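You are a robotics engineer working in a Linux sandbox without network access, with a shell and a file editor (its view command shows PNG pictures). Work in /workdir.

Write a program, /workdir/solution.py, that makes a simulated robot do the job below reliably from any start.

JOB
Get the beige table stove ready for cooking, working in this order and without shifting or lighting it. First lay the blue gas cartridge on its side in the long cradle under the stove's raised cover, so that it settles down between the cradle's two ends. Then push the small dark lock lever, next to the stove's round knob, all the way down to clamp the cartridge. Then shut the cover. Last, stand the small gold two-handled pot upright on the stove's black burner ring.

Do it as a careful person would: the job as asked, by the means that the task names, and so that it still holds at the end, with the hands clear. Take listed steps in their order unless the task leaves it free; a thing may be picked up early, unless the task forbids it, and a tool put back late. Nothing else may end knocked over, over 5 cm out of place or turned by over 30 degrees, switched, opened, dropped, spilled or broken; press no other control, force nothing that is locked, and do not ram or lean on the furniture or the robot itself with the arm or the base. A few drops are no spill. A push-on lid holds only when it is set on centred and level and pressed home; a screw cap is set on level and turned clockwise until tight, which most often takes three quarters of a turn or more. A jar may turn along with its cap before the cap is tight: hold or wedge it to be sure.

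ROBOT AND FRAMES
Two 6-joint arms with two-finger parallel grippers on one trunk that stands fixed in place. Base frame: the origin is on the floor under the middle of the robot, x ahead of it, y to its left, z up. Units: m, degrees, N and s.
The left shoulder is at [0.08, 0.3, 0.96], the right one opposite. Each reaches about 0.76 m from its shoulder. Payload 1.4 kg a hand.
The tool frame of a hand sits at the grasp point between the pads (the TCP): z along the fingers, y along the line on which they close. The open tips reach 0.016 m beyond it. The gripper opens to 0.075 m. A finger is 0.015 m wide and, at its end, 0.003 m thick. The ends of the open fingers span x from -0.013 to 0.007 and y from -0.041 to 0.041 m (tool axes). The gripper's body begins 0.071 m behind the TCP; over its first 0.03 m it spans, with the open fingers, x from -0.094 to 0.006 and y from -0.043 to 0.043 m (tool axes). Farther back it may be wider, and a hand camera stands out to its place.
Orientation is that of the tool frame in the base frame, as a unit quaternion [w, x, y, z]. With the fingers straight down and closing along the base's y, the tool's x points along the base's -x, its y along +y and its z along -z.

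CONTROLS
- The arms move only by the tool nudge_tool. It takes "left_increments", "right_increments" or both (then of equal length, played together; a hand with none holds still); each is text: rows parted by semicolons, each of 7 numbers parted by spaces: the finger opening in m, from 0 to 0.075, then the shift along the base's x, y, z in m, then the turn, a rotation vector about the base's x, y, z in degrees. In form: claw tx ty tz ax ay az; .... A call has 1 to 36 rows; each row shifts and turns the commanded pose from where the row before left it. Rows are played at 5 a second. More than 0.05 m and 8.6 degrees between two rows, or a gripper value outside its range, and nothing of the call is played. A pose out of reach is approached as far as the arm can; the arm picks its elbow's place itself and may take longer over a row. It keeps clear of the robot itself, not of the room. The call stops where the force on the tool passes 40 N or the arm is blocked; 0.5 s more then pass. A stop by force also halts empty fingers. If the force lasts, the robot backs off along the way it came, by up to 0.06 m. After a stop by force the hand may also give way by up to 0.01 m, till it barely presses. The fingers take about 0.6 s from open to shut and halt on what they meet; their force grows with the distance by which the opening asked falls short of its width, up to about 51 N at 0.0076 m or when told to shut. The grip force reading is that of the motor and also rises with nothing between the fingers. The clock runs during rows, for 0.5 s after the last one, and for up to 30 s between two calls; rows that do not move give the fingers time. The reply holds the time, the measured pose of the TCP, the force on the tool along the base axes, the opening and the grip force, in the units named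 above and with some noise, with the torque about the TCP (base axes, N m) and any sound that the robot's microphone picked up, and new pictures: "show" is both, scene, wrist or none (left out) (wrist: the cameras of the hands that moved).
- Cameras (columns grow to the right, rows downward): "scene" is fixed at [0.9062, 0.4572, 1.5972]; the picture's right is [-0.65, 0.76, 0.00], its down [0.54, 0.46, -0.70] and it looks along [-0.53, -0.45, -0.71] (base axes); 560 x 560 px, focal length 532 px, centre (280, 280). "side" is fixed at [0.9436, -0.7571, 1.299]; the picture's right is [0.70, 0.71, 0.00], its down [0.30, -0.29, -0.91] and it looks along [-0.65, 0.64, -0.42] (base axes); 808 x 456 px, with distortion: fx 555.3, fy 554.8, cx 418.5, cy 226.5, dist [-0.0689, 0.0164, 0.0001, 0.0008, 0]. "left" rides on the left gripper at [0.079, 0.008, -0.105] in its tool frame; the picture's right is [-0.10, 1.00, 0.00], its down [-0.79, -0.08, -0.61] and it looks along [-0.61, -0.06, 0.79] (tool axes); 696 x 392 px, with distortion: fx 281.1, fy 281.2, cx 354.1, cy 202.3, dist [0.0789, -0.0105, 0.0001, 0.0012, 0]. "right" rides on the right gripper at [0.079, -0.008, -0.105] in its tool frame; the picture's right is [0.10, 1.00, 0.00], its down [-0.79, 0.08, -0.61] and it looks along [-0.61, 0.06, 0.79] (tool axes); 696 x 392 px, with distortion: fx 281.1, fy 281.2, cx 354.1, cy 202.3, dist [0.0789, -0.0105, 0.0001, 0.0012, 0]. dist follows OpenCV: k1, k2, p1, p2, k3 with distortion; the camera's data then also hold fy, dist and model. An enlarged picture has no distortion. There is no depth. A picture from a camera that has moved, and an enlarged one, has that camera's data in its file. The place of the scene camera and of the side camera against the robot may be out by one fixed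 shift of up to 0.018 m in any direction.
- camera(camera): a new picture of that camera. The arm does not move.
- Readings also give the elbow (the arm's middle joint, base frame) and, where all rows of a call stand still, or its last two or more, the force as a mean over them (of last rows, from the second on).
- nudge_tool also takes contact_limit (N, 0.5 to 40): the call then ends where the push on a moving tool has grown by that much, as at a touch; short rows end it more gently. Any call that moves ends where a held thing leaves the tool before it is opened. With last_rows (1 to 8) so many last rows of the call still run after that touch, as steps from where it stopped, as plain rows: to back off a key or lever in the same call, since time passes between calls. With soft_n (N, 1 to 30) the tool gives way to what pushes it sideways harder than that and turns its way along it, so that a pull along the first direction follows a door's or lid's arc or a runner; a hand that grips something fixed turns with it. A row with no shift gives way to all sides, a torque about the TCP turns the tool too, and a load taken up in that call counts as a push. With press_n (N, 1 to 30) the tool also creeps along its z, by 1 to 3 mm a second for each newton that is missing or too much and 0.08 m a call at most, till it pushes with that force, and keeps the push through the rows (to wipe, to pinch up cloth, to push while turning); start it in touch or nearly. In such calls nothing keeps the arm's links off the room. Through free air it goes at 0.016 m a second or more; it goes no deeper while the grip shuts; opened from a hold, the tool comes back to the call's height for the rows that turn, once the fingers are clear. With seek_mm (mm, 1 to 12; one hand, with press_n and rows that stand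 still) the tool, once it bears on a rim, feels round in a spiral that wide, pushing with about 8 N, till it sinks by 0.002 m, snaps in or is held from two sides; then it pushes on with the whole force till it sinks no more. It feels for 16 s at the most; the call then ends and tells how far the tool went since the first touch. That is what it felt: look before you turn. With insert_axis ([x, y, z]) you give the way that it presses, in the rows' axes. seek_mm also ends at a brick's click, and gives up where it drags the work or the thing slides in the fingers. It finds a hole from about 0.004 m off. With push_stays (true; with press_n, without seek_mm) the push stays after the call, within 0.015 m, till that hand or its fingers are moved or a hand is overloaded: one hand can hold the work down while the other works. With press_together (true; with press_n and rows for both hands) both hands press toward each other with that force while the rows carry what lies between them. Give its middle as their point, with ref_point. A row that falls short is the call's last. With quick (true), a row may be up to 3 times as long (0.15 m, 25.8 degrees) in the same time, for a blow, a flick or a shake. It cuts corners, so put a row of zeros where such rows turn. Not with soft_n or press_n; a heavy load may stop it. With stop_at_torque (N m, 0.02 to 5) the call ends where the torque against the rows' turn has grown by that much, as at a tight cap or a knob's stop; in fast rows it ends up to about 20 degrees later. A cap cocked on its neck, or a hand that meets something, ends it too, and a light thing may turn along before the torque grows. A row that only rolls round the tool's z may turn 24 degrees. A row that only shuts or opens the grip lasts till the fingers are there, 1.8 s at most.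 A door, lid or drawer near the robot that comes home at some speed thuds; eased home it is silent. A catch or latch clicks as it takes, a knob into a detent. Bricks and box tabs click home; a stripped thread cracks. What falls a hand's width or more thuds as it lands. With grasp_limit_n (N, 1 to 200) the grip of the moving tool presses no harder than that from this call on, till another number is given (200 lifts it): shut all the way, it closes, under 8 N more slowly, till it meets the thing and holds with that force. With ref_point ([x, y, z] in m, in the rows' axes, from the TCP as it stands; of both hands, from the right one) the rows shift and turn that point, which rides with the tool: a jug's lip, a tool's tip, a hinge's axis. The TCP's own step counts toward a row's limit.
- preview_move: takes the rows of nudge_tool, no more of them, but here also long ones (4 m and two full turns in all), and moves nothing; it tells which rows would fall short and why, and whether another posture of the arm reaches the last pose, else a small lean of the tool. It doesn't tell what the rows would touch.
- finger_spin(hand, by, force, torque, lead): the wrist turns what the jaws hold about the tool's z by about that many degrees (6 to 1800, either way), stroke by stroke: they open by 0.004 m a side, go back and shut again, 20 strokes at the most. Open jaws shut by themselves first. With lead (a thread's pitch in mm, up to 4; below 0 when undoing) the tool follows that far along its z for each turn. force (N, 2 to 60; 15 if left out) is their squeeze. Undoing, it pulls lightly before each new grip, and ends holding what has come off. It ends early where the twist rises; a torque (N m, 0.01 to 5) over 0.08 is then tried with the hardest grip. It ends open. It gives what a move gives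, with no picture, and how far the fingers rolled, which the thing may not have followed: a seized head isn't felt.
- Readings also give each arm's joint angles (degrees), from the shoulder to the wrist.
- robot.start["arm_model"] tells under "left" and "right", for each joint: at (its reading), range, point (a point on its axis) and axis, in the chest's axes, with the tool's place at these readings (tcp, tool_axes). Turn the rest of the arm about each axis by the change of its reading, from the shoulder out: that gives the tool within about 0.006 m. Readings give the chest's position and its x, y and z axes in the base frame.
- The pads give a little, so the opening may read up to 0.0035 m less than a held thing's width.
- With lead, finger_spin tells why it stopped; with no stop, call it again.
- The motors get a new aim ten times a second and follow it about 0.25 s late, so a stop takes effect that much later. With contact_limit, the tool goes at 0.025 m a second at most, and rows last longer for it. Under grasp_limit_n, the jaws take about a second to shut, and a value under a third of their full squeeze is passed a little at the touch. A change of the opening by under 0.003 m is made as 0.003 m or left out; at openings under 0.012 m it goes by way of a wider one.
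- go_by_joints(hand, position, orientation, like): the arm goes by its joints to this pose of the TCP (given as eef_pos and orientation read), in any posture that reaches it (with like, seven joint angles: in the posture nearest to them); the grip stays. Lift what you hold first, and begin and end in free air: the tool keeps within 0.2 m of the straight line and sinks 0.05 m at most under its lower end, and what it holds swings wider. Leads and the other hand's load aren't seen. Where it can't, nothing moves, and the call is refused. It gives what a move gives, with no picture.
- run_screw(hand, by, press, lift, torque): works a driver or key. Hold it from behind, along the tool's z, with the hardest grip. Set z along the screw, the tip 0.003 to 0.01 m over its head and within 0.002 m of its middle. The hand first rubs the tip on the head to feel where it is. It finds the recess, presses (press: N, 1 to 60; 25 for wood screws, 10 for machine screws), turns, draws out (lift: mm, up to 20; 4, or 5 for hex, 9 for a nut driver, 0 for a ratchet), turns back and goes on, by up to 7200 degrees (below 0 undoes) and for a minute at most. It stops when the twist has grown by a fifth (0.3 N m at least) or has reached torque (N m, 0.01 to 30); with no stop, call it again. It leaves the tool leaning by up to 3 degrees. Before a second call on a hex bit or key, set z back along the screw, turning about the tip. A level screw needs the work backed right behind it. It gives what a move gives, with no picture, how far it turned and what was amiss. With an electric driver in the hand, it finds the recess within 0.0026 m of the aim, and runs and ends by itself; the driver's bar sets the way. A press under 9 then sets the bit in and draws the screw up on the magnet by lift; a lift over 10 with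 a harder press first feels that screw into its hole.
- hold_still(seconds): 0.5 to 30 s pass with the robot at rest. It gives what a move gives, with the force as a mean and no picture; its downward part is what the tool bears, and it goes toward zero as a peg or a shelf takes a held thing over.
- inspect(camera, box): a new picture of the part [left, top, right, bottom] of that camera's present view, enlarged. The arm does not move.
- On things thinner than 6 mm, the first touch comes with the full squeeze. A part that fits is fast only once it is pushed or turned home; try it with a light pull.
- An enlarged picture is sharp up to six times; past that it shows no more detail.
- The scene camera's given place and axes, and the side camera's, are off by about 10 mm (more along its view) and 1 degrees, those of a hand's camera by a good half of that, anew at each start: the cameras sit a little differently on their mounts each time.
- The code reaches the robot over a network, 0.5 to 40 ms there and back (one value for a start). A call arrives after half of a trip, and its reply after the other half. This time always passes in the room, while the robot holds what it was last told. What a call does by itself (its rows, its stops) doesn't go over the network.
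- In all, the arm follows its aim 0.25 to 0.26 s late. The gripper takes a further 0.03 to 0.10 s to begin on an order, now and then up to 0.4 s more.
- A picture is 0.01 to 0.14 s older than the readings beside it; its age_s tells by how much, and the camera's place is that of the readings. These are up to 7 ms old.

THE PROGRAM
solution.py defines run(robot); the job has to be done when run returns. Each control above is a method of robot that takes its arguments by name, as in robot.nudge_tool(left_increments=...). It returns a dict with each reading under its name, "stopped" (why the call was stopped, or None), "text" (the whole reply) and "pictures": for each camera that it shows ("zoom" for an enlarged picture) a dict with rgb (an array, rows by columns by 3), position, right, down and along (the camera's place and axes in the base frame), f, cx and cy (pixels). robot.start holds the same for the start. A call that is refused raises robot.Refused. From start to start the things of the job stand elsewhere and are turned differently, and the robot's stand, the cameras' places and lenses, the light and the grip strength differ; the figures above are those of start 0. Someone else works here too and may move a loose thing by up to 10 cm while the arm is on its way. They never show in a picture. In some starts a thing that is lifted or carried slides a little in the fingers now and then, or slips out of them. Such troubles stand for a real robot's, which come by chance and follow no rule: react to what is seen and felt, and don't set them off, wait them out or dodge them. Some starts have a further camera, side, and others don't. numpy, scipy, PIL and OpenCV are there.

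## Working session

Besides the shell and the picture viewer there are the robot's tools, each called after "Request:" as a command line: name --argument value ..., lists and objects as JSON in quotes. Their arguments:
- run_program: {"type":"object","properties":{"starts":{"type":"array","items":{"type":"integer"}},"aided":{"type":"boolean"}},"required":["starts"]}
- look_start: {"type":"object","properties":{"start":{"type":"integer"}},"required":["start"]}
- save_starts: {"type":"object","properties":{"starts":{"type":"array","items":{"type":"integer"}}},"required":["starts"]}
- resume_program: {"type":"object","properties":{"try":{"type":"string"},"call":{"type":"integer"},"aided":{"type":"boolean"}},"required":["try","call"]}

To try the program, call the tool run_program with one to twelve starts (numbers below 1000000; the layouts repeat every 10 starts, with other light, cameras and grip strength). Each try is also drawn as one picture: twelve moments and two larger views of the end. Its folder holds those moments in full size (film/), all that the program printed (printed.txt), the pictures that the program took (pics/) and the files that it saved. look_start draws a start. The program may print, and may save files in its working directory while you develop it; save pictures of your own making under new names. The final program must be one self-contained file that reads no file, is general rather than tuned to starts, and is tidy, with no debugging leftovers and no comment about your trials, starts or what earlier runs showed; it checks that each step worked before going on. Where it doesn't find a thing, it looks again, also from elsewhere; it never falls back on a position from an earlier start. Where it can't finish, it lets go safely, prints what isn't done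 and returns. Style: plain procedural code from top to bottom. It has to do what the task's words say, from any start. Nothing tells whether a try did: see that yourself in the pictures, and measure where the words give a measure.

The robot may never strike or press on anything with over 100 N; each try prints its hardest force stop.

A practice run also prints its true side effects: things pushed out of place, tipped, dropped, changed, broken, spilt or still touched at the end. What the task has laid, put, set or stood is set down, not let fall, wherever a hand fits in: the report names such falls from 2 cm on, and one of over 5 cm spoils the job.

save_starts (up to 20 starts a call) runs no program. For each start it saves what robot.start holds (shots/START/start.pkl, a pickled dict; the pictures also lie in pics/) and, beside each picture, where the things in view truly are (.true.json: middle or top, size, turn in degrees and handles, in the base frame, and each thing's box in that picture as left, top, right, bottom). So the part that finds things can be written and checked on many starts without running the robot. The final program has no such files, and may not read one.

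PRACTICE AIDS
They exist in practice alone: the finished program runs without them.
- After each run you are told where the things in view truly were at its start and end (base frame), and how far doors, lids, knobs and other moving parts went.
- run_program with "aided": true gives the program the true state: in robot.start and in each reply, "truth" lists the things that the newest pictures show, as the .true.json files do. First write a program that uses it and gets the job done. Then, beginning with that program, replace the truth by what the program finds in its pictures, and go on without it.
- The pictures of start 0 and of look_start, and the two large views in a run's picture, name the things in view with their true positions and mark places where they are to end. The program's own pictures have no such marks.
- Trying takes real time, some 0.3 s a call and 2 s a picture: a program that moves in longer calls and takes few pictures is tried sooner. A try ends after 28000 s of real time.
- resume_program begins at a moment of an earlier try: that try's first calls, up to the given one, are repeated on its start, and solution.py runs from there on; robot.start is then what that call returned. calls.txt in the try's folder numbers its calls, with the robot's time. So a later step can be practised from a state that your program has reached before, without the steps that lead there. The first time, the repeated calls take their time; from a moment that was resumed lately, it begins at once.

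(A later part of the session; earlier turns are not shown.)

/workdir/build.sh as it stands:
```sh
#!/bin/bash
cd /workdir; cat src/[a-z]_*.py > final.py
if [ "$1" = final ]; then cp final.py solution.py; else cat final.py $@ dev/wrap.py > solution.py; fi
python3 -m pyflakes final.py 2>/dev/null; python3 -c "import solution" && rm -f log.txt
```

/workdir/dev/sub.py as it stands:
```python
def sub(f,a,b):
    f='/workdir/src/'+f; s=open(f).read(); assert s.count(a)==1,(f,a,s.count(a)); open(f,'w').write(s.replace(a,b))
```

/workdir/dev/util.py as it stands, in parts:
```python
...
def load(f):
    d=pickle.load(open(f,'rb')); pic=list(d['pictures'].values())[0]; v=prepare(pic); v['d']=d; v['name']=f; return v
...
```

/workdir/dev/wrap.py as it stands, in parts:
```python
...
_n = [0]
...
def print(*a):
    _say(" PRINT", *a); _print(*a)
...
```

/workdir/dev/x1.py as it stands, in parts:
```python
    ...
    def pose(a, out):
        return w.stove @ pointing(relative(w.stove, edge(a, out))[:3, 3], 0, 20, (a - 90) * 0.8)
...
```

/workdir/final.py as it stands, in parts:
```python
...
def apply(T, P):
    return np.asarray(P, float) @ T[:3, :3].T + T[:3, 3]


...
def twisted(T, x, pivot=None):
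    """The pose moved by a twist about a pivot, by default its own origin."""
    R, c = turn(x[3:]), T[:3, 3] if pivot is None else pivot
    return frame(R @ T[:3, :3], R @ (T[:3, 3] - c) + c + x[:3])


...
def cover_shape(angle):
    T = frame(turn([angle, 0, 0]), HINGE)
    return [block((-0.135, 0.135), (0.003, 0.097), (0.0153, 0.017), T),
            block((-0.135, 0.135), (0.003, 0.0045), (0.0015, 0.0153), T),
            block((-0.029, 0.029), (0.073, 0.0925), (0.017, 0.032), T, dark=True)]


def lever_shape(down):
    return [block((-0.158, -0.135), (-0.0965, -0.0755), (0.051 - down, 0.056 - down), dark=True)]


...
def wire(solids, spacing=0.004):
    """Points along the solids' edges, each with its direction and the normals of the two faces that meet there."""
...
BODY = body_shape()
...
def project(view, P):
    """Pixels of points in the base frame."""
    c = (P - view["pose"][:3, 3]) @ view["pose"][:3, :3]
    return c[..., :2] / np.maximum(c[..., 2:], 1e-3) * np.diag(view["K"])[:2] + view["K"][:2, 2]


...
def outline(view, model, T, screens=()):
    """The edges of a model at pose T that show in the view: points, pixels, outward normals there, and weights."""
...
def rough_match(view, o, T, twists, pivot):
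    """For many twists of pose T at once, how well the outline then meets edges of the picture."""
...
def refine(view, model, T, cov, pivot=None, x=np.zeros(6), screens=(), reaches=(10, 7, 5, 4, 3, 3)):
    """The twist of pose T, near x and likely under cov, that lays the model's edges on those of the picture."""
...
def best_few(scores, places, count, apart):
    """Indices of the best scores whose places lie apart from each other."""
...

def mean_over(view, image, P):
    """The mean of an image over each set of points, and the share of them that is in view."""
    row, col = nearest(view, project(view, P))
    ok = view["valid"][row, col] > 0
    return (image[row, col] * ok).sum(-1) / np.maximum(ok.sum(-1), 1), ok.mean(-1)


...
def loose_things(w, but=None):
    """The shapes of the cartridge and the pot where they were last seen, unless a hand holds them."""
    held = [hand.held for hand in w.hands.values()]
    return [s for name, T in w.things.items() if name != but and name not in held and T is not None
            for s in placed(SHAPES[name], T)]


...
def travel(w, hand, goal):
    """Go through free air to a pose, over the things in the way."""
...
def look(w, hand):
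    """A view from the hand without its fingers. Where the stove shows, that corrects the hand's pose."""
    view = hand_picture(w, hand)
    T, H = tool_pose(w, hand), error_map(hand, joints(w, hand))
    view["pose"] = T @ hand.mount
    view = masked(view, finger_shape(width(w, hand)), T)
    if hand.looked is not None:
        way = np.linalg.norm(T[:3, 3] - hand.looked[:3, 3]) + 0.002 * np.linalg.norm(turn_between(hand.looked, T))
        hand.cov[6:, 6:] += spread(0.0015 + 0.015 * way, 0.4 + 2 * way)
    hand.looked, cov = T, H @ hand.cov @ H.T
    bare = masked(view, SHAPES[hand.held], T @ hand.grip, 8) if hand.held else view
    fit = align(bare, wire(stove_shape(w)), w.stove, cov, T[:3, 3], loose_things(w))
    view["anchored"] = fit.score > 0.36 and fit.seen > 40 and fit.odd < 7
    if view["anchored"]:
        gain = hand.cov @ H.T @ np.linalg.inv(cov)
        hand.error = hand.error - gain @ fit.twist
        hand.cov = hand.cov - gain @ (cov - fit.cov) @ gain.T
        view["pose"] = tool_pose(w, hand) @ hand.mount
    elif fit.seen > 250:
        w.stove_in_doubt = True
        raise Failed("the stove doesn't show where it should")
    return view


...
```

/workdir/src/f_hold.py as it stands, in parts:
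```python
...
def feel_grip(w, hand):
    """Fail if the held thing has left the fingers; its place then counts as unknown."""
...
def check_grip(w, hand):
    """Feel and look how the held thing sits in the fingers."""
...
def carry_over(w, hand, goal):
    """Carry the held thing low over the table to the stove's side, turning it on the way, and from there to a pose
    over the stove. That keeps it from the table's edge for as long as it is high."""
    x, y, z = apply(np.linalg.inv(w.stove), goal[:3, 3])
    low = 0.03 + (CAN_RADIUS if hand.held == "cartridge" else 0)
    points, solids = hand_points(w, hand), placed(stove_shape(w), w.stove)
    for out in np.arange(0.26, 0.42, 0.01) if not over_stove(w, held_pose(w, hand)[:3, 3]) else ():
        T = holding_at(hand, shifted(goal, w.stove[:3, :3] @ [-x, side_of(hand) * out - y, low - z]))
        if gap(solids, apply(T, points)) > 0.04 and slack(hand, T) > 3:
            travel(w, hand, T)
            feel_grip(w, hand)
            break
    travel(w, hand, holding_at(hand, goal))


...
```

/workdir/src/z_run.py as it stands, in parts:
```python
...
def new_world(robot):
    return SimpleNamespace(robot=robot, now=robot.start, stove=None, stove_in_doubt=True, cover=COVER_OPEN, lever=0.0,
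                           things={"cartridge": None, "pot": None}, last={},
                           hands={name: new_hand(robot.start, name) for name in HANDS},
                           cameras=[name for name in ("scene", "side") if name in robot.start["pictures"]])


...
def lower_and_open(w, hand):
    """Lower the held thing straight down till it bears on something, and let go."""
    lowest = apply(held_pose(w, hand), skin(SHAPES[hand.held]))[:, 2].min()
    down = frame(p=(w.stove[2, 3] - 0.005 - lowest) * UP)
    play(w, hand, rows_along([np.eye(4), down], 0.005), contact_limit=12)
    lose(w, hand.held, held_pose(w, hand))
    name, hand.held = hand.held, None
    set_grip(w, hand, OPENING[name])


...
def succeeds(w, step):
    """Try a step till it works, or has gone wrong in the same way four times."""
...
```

View /workdir/v.png

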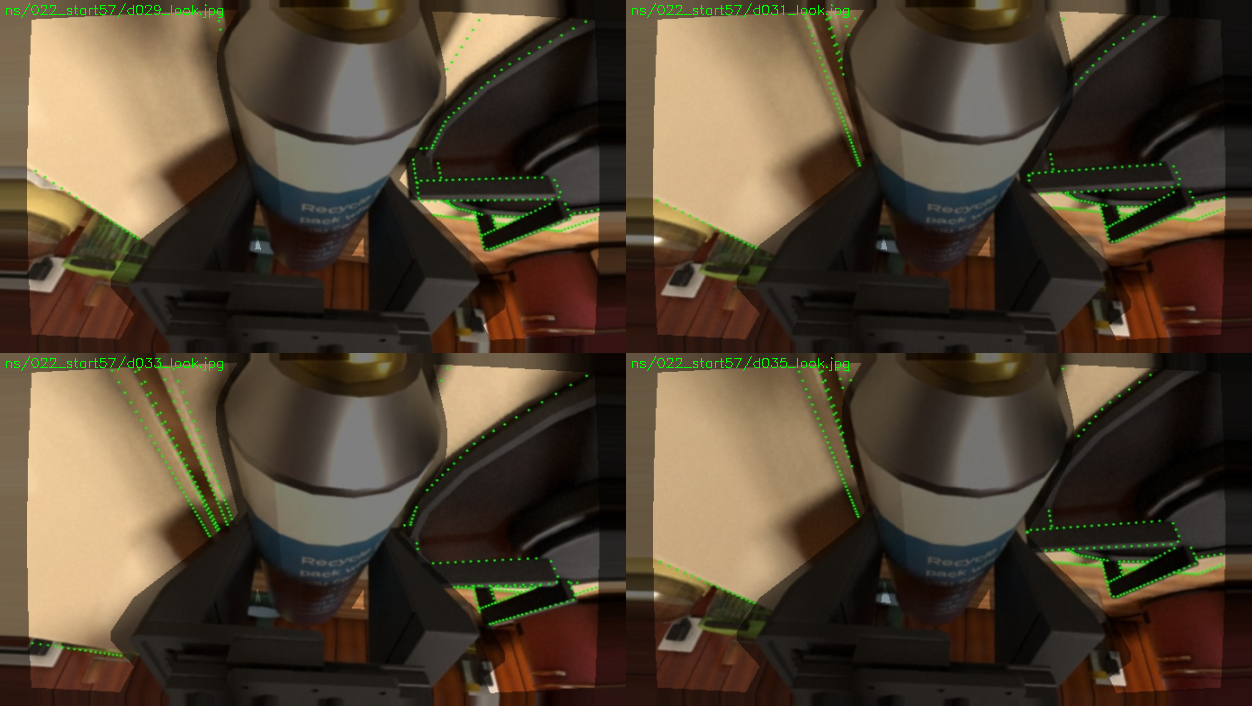

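```bash
cd /workdir && python3 - <<'E'
exec(open('dev/sub.py').read())
sub('z_run.py','w.stove[2, 3] - 0.005 - lowest','w.stove[2, 3] - 0.015 - lowest')
sub('f_hold.py','''            travel(w, hand, T)
            feel_grip(w, hand)
''','''            travel(w, hand, T)
            check_grip(w, hand)
''')
E
cat > dev/keep_looks.py <<'E'

# ---- keep the looks (development only)
import pickle
_align0 = align
_K = [0]
def align(view, model, T, cov, pivot=None, screens=(), tries=4):
    import sys
    r = _align0(view, model, T, cov, pivot, screens, tries)
    f = sys._getframe(1)
    if f.f_code.co_name != "look": f = f.f_back
    if f.f_code.co_name == "look":
        w = f.f_locals["w"]
        pickle.dump(({k: (v.astype(np.float16) if k == "log" else v) for k, v in view.items() if k != "kept"}, (w.cover, w.lever), T, cov, pivot, screens, f.f_locals["hand"].held, r.twist, r.score), open("k%03d.pkl" % (_n[0] + 1), "wb"))
    return r
def run(robot):
    w = new_world(robot)
    succeeds(w, get_ready)
    print(succeeds(w, load_cartridge))
E
./build.sh dev/keep_looks.py; df -h /workdir | tail -1; du -sh runs
```

```text
/dev/vda        252G  5.3G   76G   7% /
3.8G	runs
```

Request:
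run_program --starts '[57,59,49,51]' --aided true

```text
start 57: the program ran to its end; ended at 152 s after 91 calls; force stops 0; side effects: none; picture: runs/026_start57/film.png
truly, at the start (base frame, m): gas cartridge middle [0.471, -0.29, 0.813], turned 125.0 degrees; cartridge bay top [0.483, -0.115, 0.796], turned -90.0 degrees; cartridge lock lever middle [0.325, -0.084, 0.834], slid to 0.0 (shut 0.0, open 0.028); cartridge cover middle [0.472, -0.203, 0.891], turned to 115.0 degrees (shut 0.0, open 115.0); small pot middle [0.384, 0.359, 0.818], turned 91.0 degrees; table stove ring top [0.472, 0.05, 0.895], turned -90.0 degrees; table stove knob middle [0.328, -0.13, 0.822], turned to 0.0 degrees (shut 0.0, open 150.0); table stove gas inlet middle [0.376, -0.115, 0.829], slid to -0.0 (shut 0.0, open 0.009); cartridge clamp plate middle [0.594, -0.115, 0.825], slid to 0.0 (shut 0.0, open 0.028); table stove middle [0.472, 0.002, 0.837], turned -90.0 degrees; steel rice bowl middle [0.645, 0.435, 0.808], turned -90.0 degrees; lettuce leaf middle [0.69, -0.38, 0.79], turned -10.0 degrees; chilli pouch middle [0.68, -0.19, 0.79], turned 0.0 degrees; kelp pouch middle [0.68, -0.19, 0.783], turned 0.0 degrees; basket middle [0.69, -0.435, 0.8], turned -90.0 degrees; rice measure middle [0.64, 0.57, 0.815], turned -90.0 degrees
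truly, at the end (base frame, m): gas cartridge middle [0.485, -0.115, 0.829], turned -90.0 degrees; cartridge lock lever middle [0.325, -0.084, 0.834], slid to 0.0 (shut 0.0, open 0.028); cartridge cover middle [0.472, -0.203, 0.891], turned to 115.0 degrees (shut 0.0, open 115.0); small pot middle [0.384, 0.359, 0.818], turned 91.0 degrees; table stove ring top [0.472, 0.05, 0.895], turned -90.0 degrees; table stove gas inlet middle [0.376, -0.115, 0.829], slid to -0.0 (shut 0.0, open 0.009); table stove knob middle [0.328, -0.13, 0.822], turned to 0.0 degrees (shut 0.0, open 150.0); table stove middle [0.472, 0.003, 0.837], turned -90.0 degrees; cartridge clamp plate middle [0.594, -0.115, 0.825], slid to 0.0 (shut 0.0, open 0.028); chilli pouch middle [0.68, -0.19, 0.79], turned 0.0 degrees; kelp pouch middle [0.68, -0.19, 0.783], turned 0.0 degrees
truly, parts that move: cartridge lock lever slides from 0 (shut) to 28 (open) mm: 0 at the start, 0 to 0 on the way, 0 at the end; cartridge cover turns from 0 (shut) to 115 (open) degrees: 115 at the start, 115 to 115 on the way, 115 at the end; table stove knob turns from 0 (shut) to 150 (open) degrees: 0 at the start, 0 to 0 on the way, 0 at the end; table stove gas inlet slides from 0 (shut) to 9 (open) mm: -0 at the start, -0 to -0 on the way, -0 at the end; cartridge clamp plate slides from 0 (shut) to 28 (open) mm: 0 at the start, 0 to 0 on the way, 0 at the end; floor fan vanes turns from 0 (shut) to 180 (open) degrees: 0 at the start, 0 to 0 on the way, 0 at the end
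True

start 59: the program ran to its end; ended at 137 s after 80 calls; force stops 0; side effects: none; picture: runs/026_start59/film.png
truly, at the start (base frame, m): gas cartridge middle [0.434, -0.301, 0.813], turned -136.0 degrees; cartridge bay top [0.483, -0.115, 0.796], turned -90.0 degrees; cartridge lock lever middle [0.325, -0.084, 0.834], slid to 0.0 (shut 0.0, open 0.028); cartridge cover middle [0.472, -0.203, 0.891], turned to 115.0 degrees (shut 0.0, open 115.0); small pot middle [0.415, 0.331, 0.818], turned -147.0 degrees; table stove ring top [0.472, 0.05, 0.895], turned -90.0 degrees; table stove knob middle [0.328, -0.13, 0.822], turned to 0.0 degrees (shut 0.0, open 150.0); table stove gas inlet middle [0.376, -0.115, 0.829], slid to -0.0 (shut 0.0, open 0.009); cartridge clamp plate middle [0.594, -0.115, 0.825], slid to 0.0 (shut 0.0, open 0.028); table stove middle [0.472, 0.002, 0.837], turned -90.0 degrees; steel rice bowl middle [0.645, 0.435, 0.808], turned -90.0 degrees; lettuce leaf middle [0.69, -0.38, 0.79], turned -10.0 degrees; chilli pouch middle [0.68, -0.19, 0.79], turned 0.0 degrees; kelp pouch middle [0.68, -0.19, 0.783], turned 0.0 degrees; basket middle [0.69, -0.435, 0.8], turned -90.0 degrees; lettuce leaf middle [0.691, -0.485, 0.787], turned -10.0 degrees
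truly, at the end (base frame, m): gas cartridge middle [0.486, -0.115, 0.829], turned -90.0 degrees; cartridge bay top [0.483, -0.115, 0.796], turned -90.0 degrees; cartridge lock lever middle [0.325, -0.084, 0.834], slid to 0.0 (shut 0.0, open 0.028); cartridge cover middle [0.472, -0.203, 0.891], turned to 115.0 degrees (shut 0.0, open 115.0); small pot middle [0.415, 0.331, 0.818], turned -147.0 degrees; table stove ring top [0.472, 0.05, 0.895], turned -90.0 degrees; table stove gas inlet middle [0.376, -0.115, 0.829], slid to -0.0 (shut 0.0, open 0.009); table stove knob middle [0.328, -0.13, 0.822], turned to 0.0 degrees (shut 0.0, open 150.0); table stove middle [0.472, 0.002, 0.837], turned -90.0 degrees; cartridge clamp plate middle [0.594, -0.115, 0.825], slid to 0.0 (shut 0.0, open 0.028); chilli pouch middle [0.68, -0.19, 0.79], turned 0.0 degrees; kelp pouch middle [0.68, -0.19, 0.783], turned 0.0 degrees
truly, parts that move: cartridge lock lever slides from 0 (shut) to 28 (open) mm: 0 at the start, 0 to 0 on the way, 0 at the end; cartridge cover turns from 0 (shut) to 115 (open) degrees: 115 at the start, 115 to 115 on the way, 115 at the end; table stove knob turns from 0 (shut) to 150 (open) degrees: 0 at the start, 0 to 0 on the way, 0 at the end; table stove gas inlet slides from 0 (shut) to 9 (open) mm: -0 at the start, -0 to -0 on the way, -0 at the end; cartridge clamp plate slides from 0 (shut) to 28 (open) mm: 0 at the start, 0 to 0 on the way, 0 at the end
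True

start 49: the program ran to its end; ended at 140 s after 85 calls; force stops 0; side effects: none; picture: runs/026_start49/film.png
truly, at the start (base frame, m): gas cartridge middle [0.434, -0.301, 0.813], turned -136.0 degrees; cartridge bay top [0.483, -0.115, 0.796], turned -90.0 degrees; cartridge lock lever middle [0.325, -0.084, 0.834], slid to 0.0 (shut 0.0, open 0.028); cartridge cover middle [0.472, -0.203, 0.891], turned to 115.0 degrees (shut 0.0, open 115.0); small pot middle [0.415, 0.331, 0.818], turned -147.0 degrees; table stove ring top [0.472, 0.05, 0.895], turned -90.0 degrees; table stove knob middle [0.328, -0.13, 0.822], turned to 0.0 degrees (shut 0.0, open 150.0); table stove gas inlet middle [0.376, -0.115, 0.829], slid to -0.0 (shut 0.0, open 0.009); cartridge clamp plate middle [0.594, -0.115, 0.825], slid to 0.0 (shut 0.0, open 0.028); table stove middle [0.472, 0.002, 0.837], turned -90.0 degrees; steel rice bowl middle [0.645, 0.435, 0.808], turned -90.0 degrees; lettuce leaf middle [0.69, -0.38, 0.79], turned -10.0 degrees; chilli pouch middle [0.68, -0.19, 0.79], turned 0.0 degrees; kelp pouch middle [0.68, -0.19, 0.783], turned 0.0 degrees; basket middle [0.69, -0.435, 0.8], turned -90.0 degrees; rice measure middle [0.64, 0.57, 0.815], turned -90.0 degrees
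truly, at the end (base frame, m): gas cartridge middle [0.483, -0.116, 0.829], turned -90.0 degrees; cartridge lock lever middle [0.325, -0.084, 0.834], slid to 0.0 (shut 0.0, open 0.028); cartridge cover middle [0.472, -0.203, 0.891], turned to 115.0 degrees (shut 0.0, open 115.0); small pot middle [0.415, 0.331, 0.818], turned -147.0 degrees; table stove ring top [0.472, 0.05, 0.895], turned -90.0 degrees; table stove gas inlet middle [0.376, -0.115, 0.829], slid to -0.0 (shut 0.0, open 0.009); table stove knob middle [0.328, -0.13, 0.822], turned to 0.0 degrees (shut 0.0, open 150.0); table stove middle [0.472, 0.002, 0.837], turned -90.0 degrees; cartridge clamp plate middle [0.594, -0.115, 0.825], slid to 0.0 (shut 0.0, open 0.028); chilli pouch middle [0.68, -0.19, 0.79], turned 0.0 degrees; kelp pouch middle [0.68, -0.19, 0.783], turned 0.0 degrees
truly, parts that move: cartridge lock lever slides from 0 (shut) to 28 (open) mm: 0 at the start, 0 to 0 on the way, 0 at the end; cartridge cover turns from 0 (shut) to 115 (open) degrees: 115 at the start, 115 to 115 on the way, 115 at the end; table stove knob turns from 0 (shut) to 150 (open) degrees: 0 at the start, 0 to 0 on the way, 0 at the end; table stove gas inlet slides from 0 (shut) to 9 (open) mm: -0 at the start, -0 to -0 on the way, -0 at the end; cartridge clamp plate slides from 0 (shut) to 28 (open) mm: 0 at the start, 0 to 0 on the way, 0 at the end
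True

start 51: the program ran to its end; ended at 101 s after 54 calls; force stops 0; side effects: none; picture: runs/026_start51/film.png
truly, at the start (base frame, m): gas cartridge middle [0.452, -0.247, 0.813], turned -101.0 degrees; cartridge bay top [0.433, -0.065, 0.796], turned -90.0 degrees; cartridge lock lever middle [0.275, -0.034, 0.834], slid to 0.0 (shut 0.0, open 0.028); cartridge cover middle [0.422, -0.153, 0.891], turned to 115.0 degrees (shut 0.0, open 115.0); small pot middle [0.396, 0.389, 0.818], turned -15.0 degrees; table stove ring top [0.422, 0.1, 0.895], turned -90.0 degrees; table stove middle [0.422, 0.052, 0.837], turned -90.0 degrees; table stove gas inlet middle [0.326, -0.065, 0.829], slid to -0.0 (shut 0.0, open 0.009); lettuce leaf middle [0.64, -0.33, 0.79], turned -10.0 degrees; table stove knob middle [0.278, -0.08, 0.822], turned to 0.0 degrees (shut 0.0, open 150.0); basket middle [0.64, -0.385, 0.8], turned -90.0 degrees; steel rice bowl middle [0.595, 0.485, 0.808], turned -90.0 degrees; cartridge clamp plate middle [0.544, -0.065, 0.825], slid to 0.0 (shut 0.0, open 0.028); lettuce leaf middle [0.641, -0.435, 0.787], turned -10.0 degrees; chilli pouch middle [0.63, -0.14, 0.79], turned 0.0 degrees; kelp pouch middle [0.63, -0.14, 0.783], turned 0.0 degrees
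truly, at the end (base frame, m): gas cartridge middle [0.436, -0.063, 0.829], turned -90.0 degrees; cartridge bay top [0.433, -0.065, 0.796], turned -90.0 degrees; cartridge lock lever middle [0.275, -0.034, 0.834], slid to 0.0 (shut 0.0, open 0.028); cartridge cover middle [0.422, -0.153, 0.891], turned to 115.0 degrees (shut 0.0, open 115.0); small pot middle [0.396, 0.389, 0.818], turned -15.0 degrees; table stove ring top [0.422, 0.1, 0.895], turned -90.0 degrees; table stove gas inlet middle [0.326, -0.065, 0.829], slid to -0.0 (shut 0.0, open 0.009); table stove knob middle [0.278, -0.08, 0.822], turned to 0.0 degrees (shut 0.0, open 150.0); table stove middle [0.422, 0.053, 0.837], turned -90.0 degrees; cartridge clamp plate middle [0.544, -0.065, 0.825], slid to 0.0 (shut 0.0, open 0.028); chilli pouch middle [0.63, -0.14, 0.79], turned 0.0 degrees; kelp pouch middle [0.63, -0.14, 0.783], turned 0.0 degrees; steel rice bowl middle [0.595, 0.485, 0.808], turned -90.0 degrees
truly, parts that move: cartridge lock lever slides from 0 (shut) to 28 (open) mm: 0 at the start, 0 to 0 on the way, 0 at the end; cartridge cover turns from 0 (shut) to 115 (open) degrees: 115 at the start, 115 to 115 on the way, 115 at the end; table stove gas inlet slides from 0 (shut) to 9 (open) mm: -0 at the start, -0 to -0 on the way, -0 at the end; table stove knob turns from 0 (shut) to 150 (open) degrees: 0 at the start, 0 to 0 on the way, 0 at the end; cartridge clamp plate slides from 0 (shut) to 28 (open) mm: 0 at the start, 0 to 0 on the way, 0 at the end; floor fan vanes turns from 0 (shut) to 180 (open) degrees: 0 at the start, 0 to 0 on the way, 0 at the end
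True
```

```bash
cd /workdir && cat > dev/t13.py <<'E'
import sys, pickle, time, glob, numpy as np, cv2
sys.path.insert(0,'/workdir')
from final import *
for f in sorted(glob.glob('/workdir/runs/026_start*/k*.pkl')):
    v,(cover,lever),T,cov,pivot,screens,held,tw,sc=pickle.load(open(f,'rb'))
    if not held: continue
    v['log']=v['log'].astype(np.float32); v['kept']={}
    m=wire(BODY+cover_shape(cover)+lever_shape(lever))
    a=align(v,m,T,cov,pivot,screens,4)
    if a.seen<40: print(f[-16:],'n',round(a.seen)); continue
    b=align(v,m,T,cov,pivot,screens,24)
    rng=np.random.default_rng(1)
    L=np.linalg.cholesky(cov)
    c=max([refine(v,m,T,cov,pivot,b.twist+0.5*L@rng.standard_normal(6),screens) for _ in range(16)]+[b],key=lambda fit: fit.score * (fit.seen + 1) ** 0.3 / (1 + 0.003 * fit.odd ** 2))
    fm=lambda r:'s%.2f n%d o%.1f %s'%(r.score,r.seen,r.odd,np.round(r.twist*[1e3,1e3,1e3,1,1,1],1).tolist())
    print(f[-16:-4],'sd',np.round(np.sqrt(np.diag(cov))[:3]*1e3).astype(int),fm(a),'|',fm(c) if np.linalg.norm(c.twist[:3]-a.twist[:3])>0.0015 else 'same')
E
python3 dev/t13.py
```

```text
start49/k015.pkl n 27
start49/k017 sd [6 5 5] s0.67 n44 o0.2 [-0.1, -0.2, 0.7, -0.0, 0.1, -0.1] | same
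start49/k019.pkl n 18
start49/k027 sd [6 5 3] s0.63 n43 o0.3 [0.1, 0.7, -0.0, 0.1, -0.1, 0.1] | same
start49/k029 sd [6 5 3] s0.59 n73 o0.3 [-0.1, 0.4, 0.3, 0.1, -0.1, 0.0] | same
start49/k031 sd [8 7 6] s0.46 n134 o0.9 [-1.9, -0.3, -0.7, 0.2, -1.0, -0.6] | s0.52 n130 o0.6 [2.4, 1.0, 0.6, 0.4, 0.0, -0.1]
start49/k033 sd [2 2 2] s0.43 n165 o1.2 [-1.1, 1.5, 0.2, 0.0, 0.0, 0.2] | same
start49/k035 sd [3 2 2] s0.44 n147 o1.4 [1.5, 2.3, 0.2, -0.2, 0.3, 0.1] | same
start49/k037 sd [2 2 2] s0.40 n136 o1.3 [1.0, 1.2, -0.2, -0.6, 0.0, 0.1] | same
start51/k015 sd [3 3 2] s0.61 n106 o1.2 [1.1, -1.8, 1.0, 0.0, -0.2, -0.3] | same
start51/k017 sd [4 3 3] s0.63 n81 o0.4 [-0.6, 0.2, -0.1, -0.1, 0.1, 0.1] | same
start51/k019 sd [7 6 6] s0.49 n158 o1.2 [1.0, 2.5, 0.7, 1.1, -0.5, -0.4] | same
start51/k021 sd [2 2 2] s0.51 n175 o0.7 [0.3, 0.1, -0.4, 0.3, 0.2, -0.0] | s0.54 n178 o2.3 [1.6, 1.5, -2.3, 0.7, 0.3, -0.1]
start51/k023 sd [2 2 2] s0.48 n148 o1.5 [0.6, 1.7, -2.6, -0.1, -0.1, -0.1] | same
start51/k025 sd [2 2 2] s0.51 n150 o1.9 [-0.3, 1.0, -0.5, -0.9, 0.0, -0.1] | same
start57/k015 sd [3 3 3] s0.55 n71 o0.5 [0.6, -1.0, 0.6, -0.1, 0.0, -0.0] | same
start57/k017.pkl n 17
start57/k019.pkl n 33
start57/k027.pkl n 0
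start57/k029 sd [12 11 12] s0.57 n117 o0.4 [0.8, 1.0, 0.5, 0.5, 0.2, 0.4] | same
start57/k031 sd [9 7 6] s0.50 n230 o1.1 [2.9, 3.6, -0.6, 0.7, -0.4, -0.4] | same
start57/k033 sd [2 2 2] s0.54 n233 o0.5 [-0.0, -0.0, 0.2, 0.2, 0.2, -0.0] | same
start57/k035 sd [2 2 2] s0.53 n214 o0.6 [-0.7, -0.1, -0.7, -0.1, 0.1, -0.2] | same
start57/k037 sd [2 2 2] s0.52 n161 o0.4 [-0.1, -0.4, 0.3, -0.1, -0.0, -0.1] | same
start59/k015 sd [5 3 3] s0.63 n40 o1.1 [1.3, -1.2, -0.1, -0.1, -0.1, -0.4] | same
start59/k017 sd [6 5 5] s0.67 n58 o0.2 [-0.1, -0.0, 0.7, 0.0, 0.1, -0.1] | same
start59/k019.pkl n 32
start59/k027 sd [5 4 3] s0.64 n51 o0.4 [-0.0, 0.3, 0.7, 0.1, -0.1, 0.1] | same
start59/k029 sd [5 4 3] s0.58 n90 o0.4 [-0.8, 0.3, 0.1, -0.0, 0.0, 0.3] | same
start59/k031 sd [7 7 6] s0.50 n199 o0.8 [0.0, 2.8, -0.5, 0.2, -0.7, -0.4] | same
start59/k033 sd [2 2 2] s0.50 n237 o0.6 [-0.2, 0.1, -0.2, 0.1, 0.0, 0.2] | same
start59/k035 sd [2 2 2] s0.49 n166 o0.4 [0.1, 0.4, 0.2, -0.1, -0.0, -0.2] | same
start59/k037 sd [2 2 2] s0.49 n146 o0.7 [0.1, -0.3, 0.1, 0.0, 0.3, -0.3] | same
```

```bash
cd /workdir && cat > dev/t14.py <<'E'
import sys, pickle, time, glob, numpy as np, cv2
sys.path.insert(0,'/workdir')
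from final import *
merit=lambda fit: fit.score * (fit.seen + 1) ** 0.3 / (1 + 0.003 * fit.odd ** 2)
def align2(view, model, T, cov, pivot, screens, tries, k, sc):
    fit=align(view, model, T, cov, pivot, screens, tries)
    near=fit.twist+sc*np.random.default_rng(1).standard_normal((k,6))@np.linalg.cholesky(cov).T
    return max([fit]+[refine(view,model,T,cov,pivot,x,screens,(7,5,4,3,3)) for x in near],key=merit)
V={'t4':lambda *a:align(*a,4),'t10':lambda *a:align(*a,10),'t4+6':lambda *a:align2(*a,4,6,0.5),'t8+8':lambda *a:align2(*a,8,8,0.4)}
res={k:[] for k in V}; tm={k:0 for k in V}
rng=np.random.default_rng(3)
for f in ['49/k031','49/k033','51/k019','57/k031','57/k033','59/k031','59/k033']:
    v,(cover,lever),T,cov,pivot,screens,held,tw,sc=pickle.load(open('/workdir/runs/026_start%s.pkl'%f,'rb'))
    if f.endswith('33'): cov=cov0
    cov0=cov
    v['log']=v['log'].astype(np.float32); v['kept']={}
    m=wire(BODY+cover_shape(cover)+lever_shape(lever))
    ref=align2(v,m,T,cov,pivot,screens,16,24,0.4)
    out=[]
    for i in range(6):
        U=twisted(ref.pose,0.55*np.linalg.cholesky(cov)@rng.standard_normal(6),pivot)
        for k,fn in V.items():
            t=time.time(); r=fn(v,m,U,cov,pivot,screens); tm[k]+=time.time()-t
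            e=apply(r.pose@np.linalg.inv(ref.pose),pivot)-pivot
            res[k].append(np.abs(e)*1e3)
    print(f,'ref %.2f'%ref.score,{k:np.round(np.linalg.norm(res[k][-6:],axis=1)).astype(int).tolist() for k in V},flush=True)
for k in V: print(k,np.round(np.mean(res[k],0),1),np.round(np.max(res[k],0),1),'%.1fs'%(tm[k]/len(res[k])))
E
python3 dev/t14.py
```

```text
49/k031 ref 0.52 {'t4': [4, 9, 4, 0, 3, 1], 't10': [1, 9, 4, 0, 3, 1], 't4+6': [3, 9, 2, 0, 0, 1], 't8+8': [1, 2, 2, 0, 0, 1]}
49/k033 ref 0.47 {'t4': [3, 3, 2, 5, 0, 8], 't10': [3, 3, 2, 5, 0, 0], 't4+6': [5, 5, 2, 5, 0, 5], 't8+8': [5, 5, 5, 5, 0, 5]}
51/k019 ref 0.57 {'t4': [3, 9, 1, 1, 1, 1], 't10': [3, 9, 1, 1, 1, 1], 't4+6': [2, 4, 1, 1, 1, 1], 't8+8': [2, 4, 1, 1, 1, 1]}
57/k031 ref 0.54 {'t4': [1, 1, 1, 1, 1, 1], 't10': [0, 1, 1, 1, 1, 1], 't4+6': [0, 1, 1, 1, 0, 1], 't8+8': [0, 1, 1, 1, 0, 1]}
57/k033 ref 0.55 {'t4': [0, 0, 0, 1, 0, 1], 't10': [0, 0, 0, 0, 0, 1], 't4+6': [0, 0, 0, 0, 0, 1], 't8+8': [0, 0, 0, 0, 0, 1]}
59/k031 ref 0.55 {'t4': [1, 0, 1, 1, 1, 1], 't10': [2, 0, 1, 1, 1, 1], 't4+6': [0, 0, 0, 0, 0, 0], 't8+8': [0, 0, 0, 0, 0, 0]}
59/k033 ref 0.53 {'t4': [1, 1, 1, 0, 1, 0], 't10': [1, 1, 0, 0, 1, 0], 't4+6': [0, 0, 0, 0, 0, 0], 't8+8': [0, 0, 0, 0, 0, 0]}
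t4 [1.1 0.8 0.7] [7.8 6.  4.8] 0.5s
t10 [0.9 0.8 0.5] [7.8 6.  3.9] 0.8s
t4+6 [1.  0.7 0.4] [7.8 3.7 2.9] 0.8s
t8+8 [0.9 0.6 0.3] [4.5 3.6 2.3] 1.1s
```

```bash
cd /workdir && python3 - <<'E'
s=open('src/c_vision.py').read()
a=s.index('def align('); b=s.index('def mean_over(')
new='''def align(view, model, T, cov, pivot=None, screens=(), tries=4, retries=0):
    """Like refine, from the best of many twists drawn from cov, and then from some twists round the best fit."""
    def worth(fit):
        return fit.score * (fit.seen + 1) ** 0.3 / (1 + 0.003 * fit.odd ** 2)

    pivot = T[:3, 3] if pivot is None else pivot
    o = outline(view, model, T, screens)
    if len(o["uv"]) < 12:
        return refine(view, model, T, cov, pivot, screens=screens)
    twists = 1.4 * np.random.default_rng(0).standard_normal((6000, 6)) @ np.linalg.cholesky(cov).T
    middle = apply(T, o["own"].mean(0)) - pivot
    places = project(view, pivot + middle + twists[:, :3] + np.cross(np.radians(twists[:, 3:]), middle))
    starts = [np.zeros(6)] + [twists[i] for i in best_few(rough_match(view, o, T, twists, pivot), places, tries, 5)]
    best = max((refine(view, model, T, cov, pivot, x, screens) for x in starts), key=worth)
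    nearby = [refine(view, model, T, cov, pivot, x, screens, (7, 5, 4, 3, 3))
              for x in best.twist + 0.3 * twists[:retries]]
    return max([best] + nearby, key=worth)


'''
open('src/c_vision.py','w').write(s[:a]+new+s[b:])
exec(open('dev/sub.py').read())
sub('e_looks.py','w.stove, cov, T[:3, 3], loose_things(w))','w.stove, cov, T[:3, 3], loose_things(w), tries=8, retries=8)')
s=open('dev/wrap.py').read().replace('screens=(), tries=4):','screens=(), tries=4, retries=0):')
open('dev/wrap.py','w').write(s)
E
./build.sh; awk 'length>120' final.py
```

```text
(no output)
```

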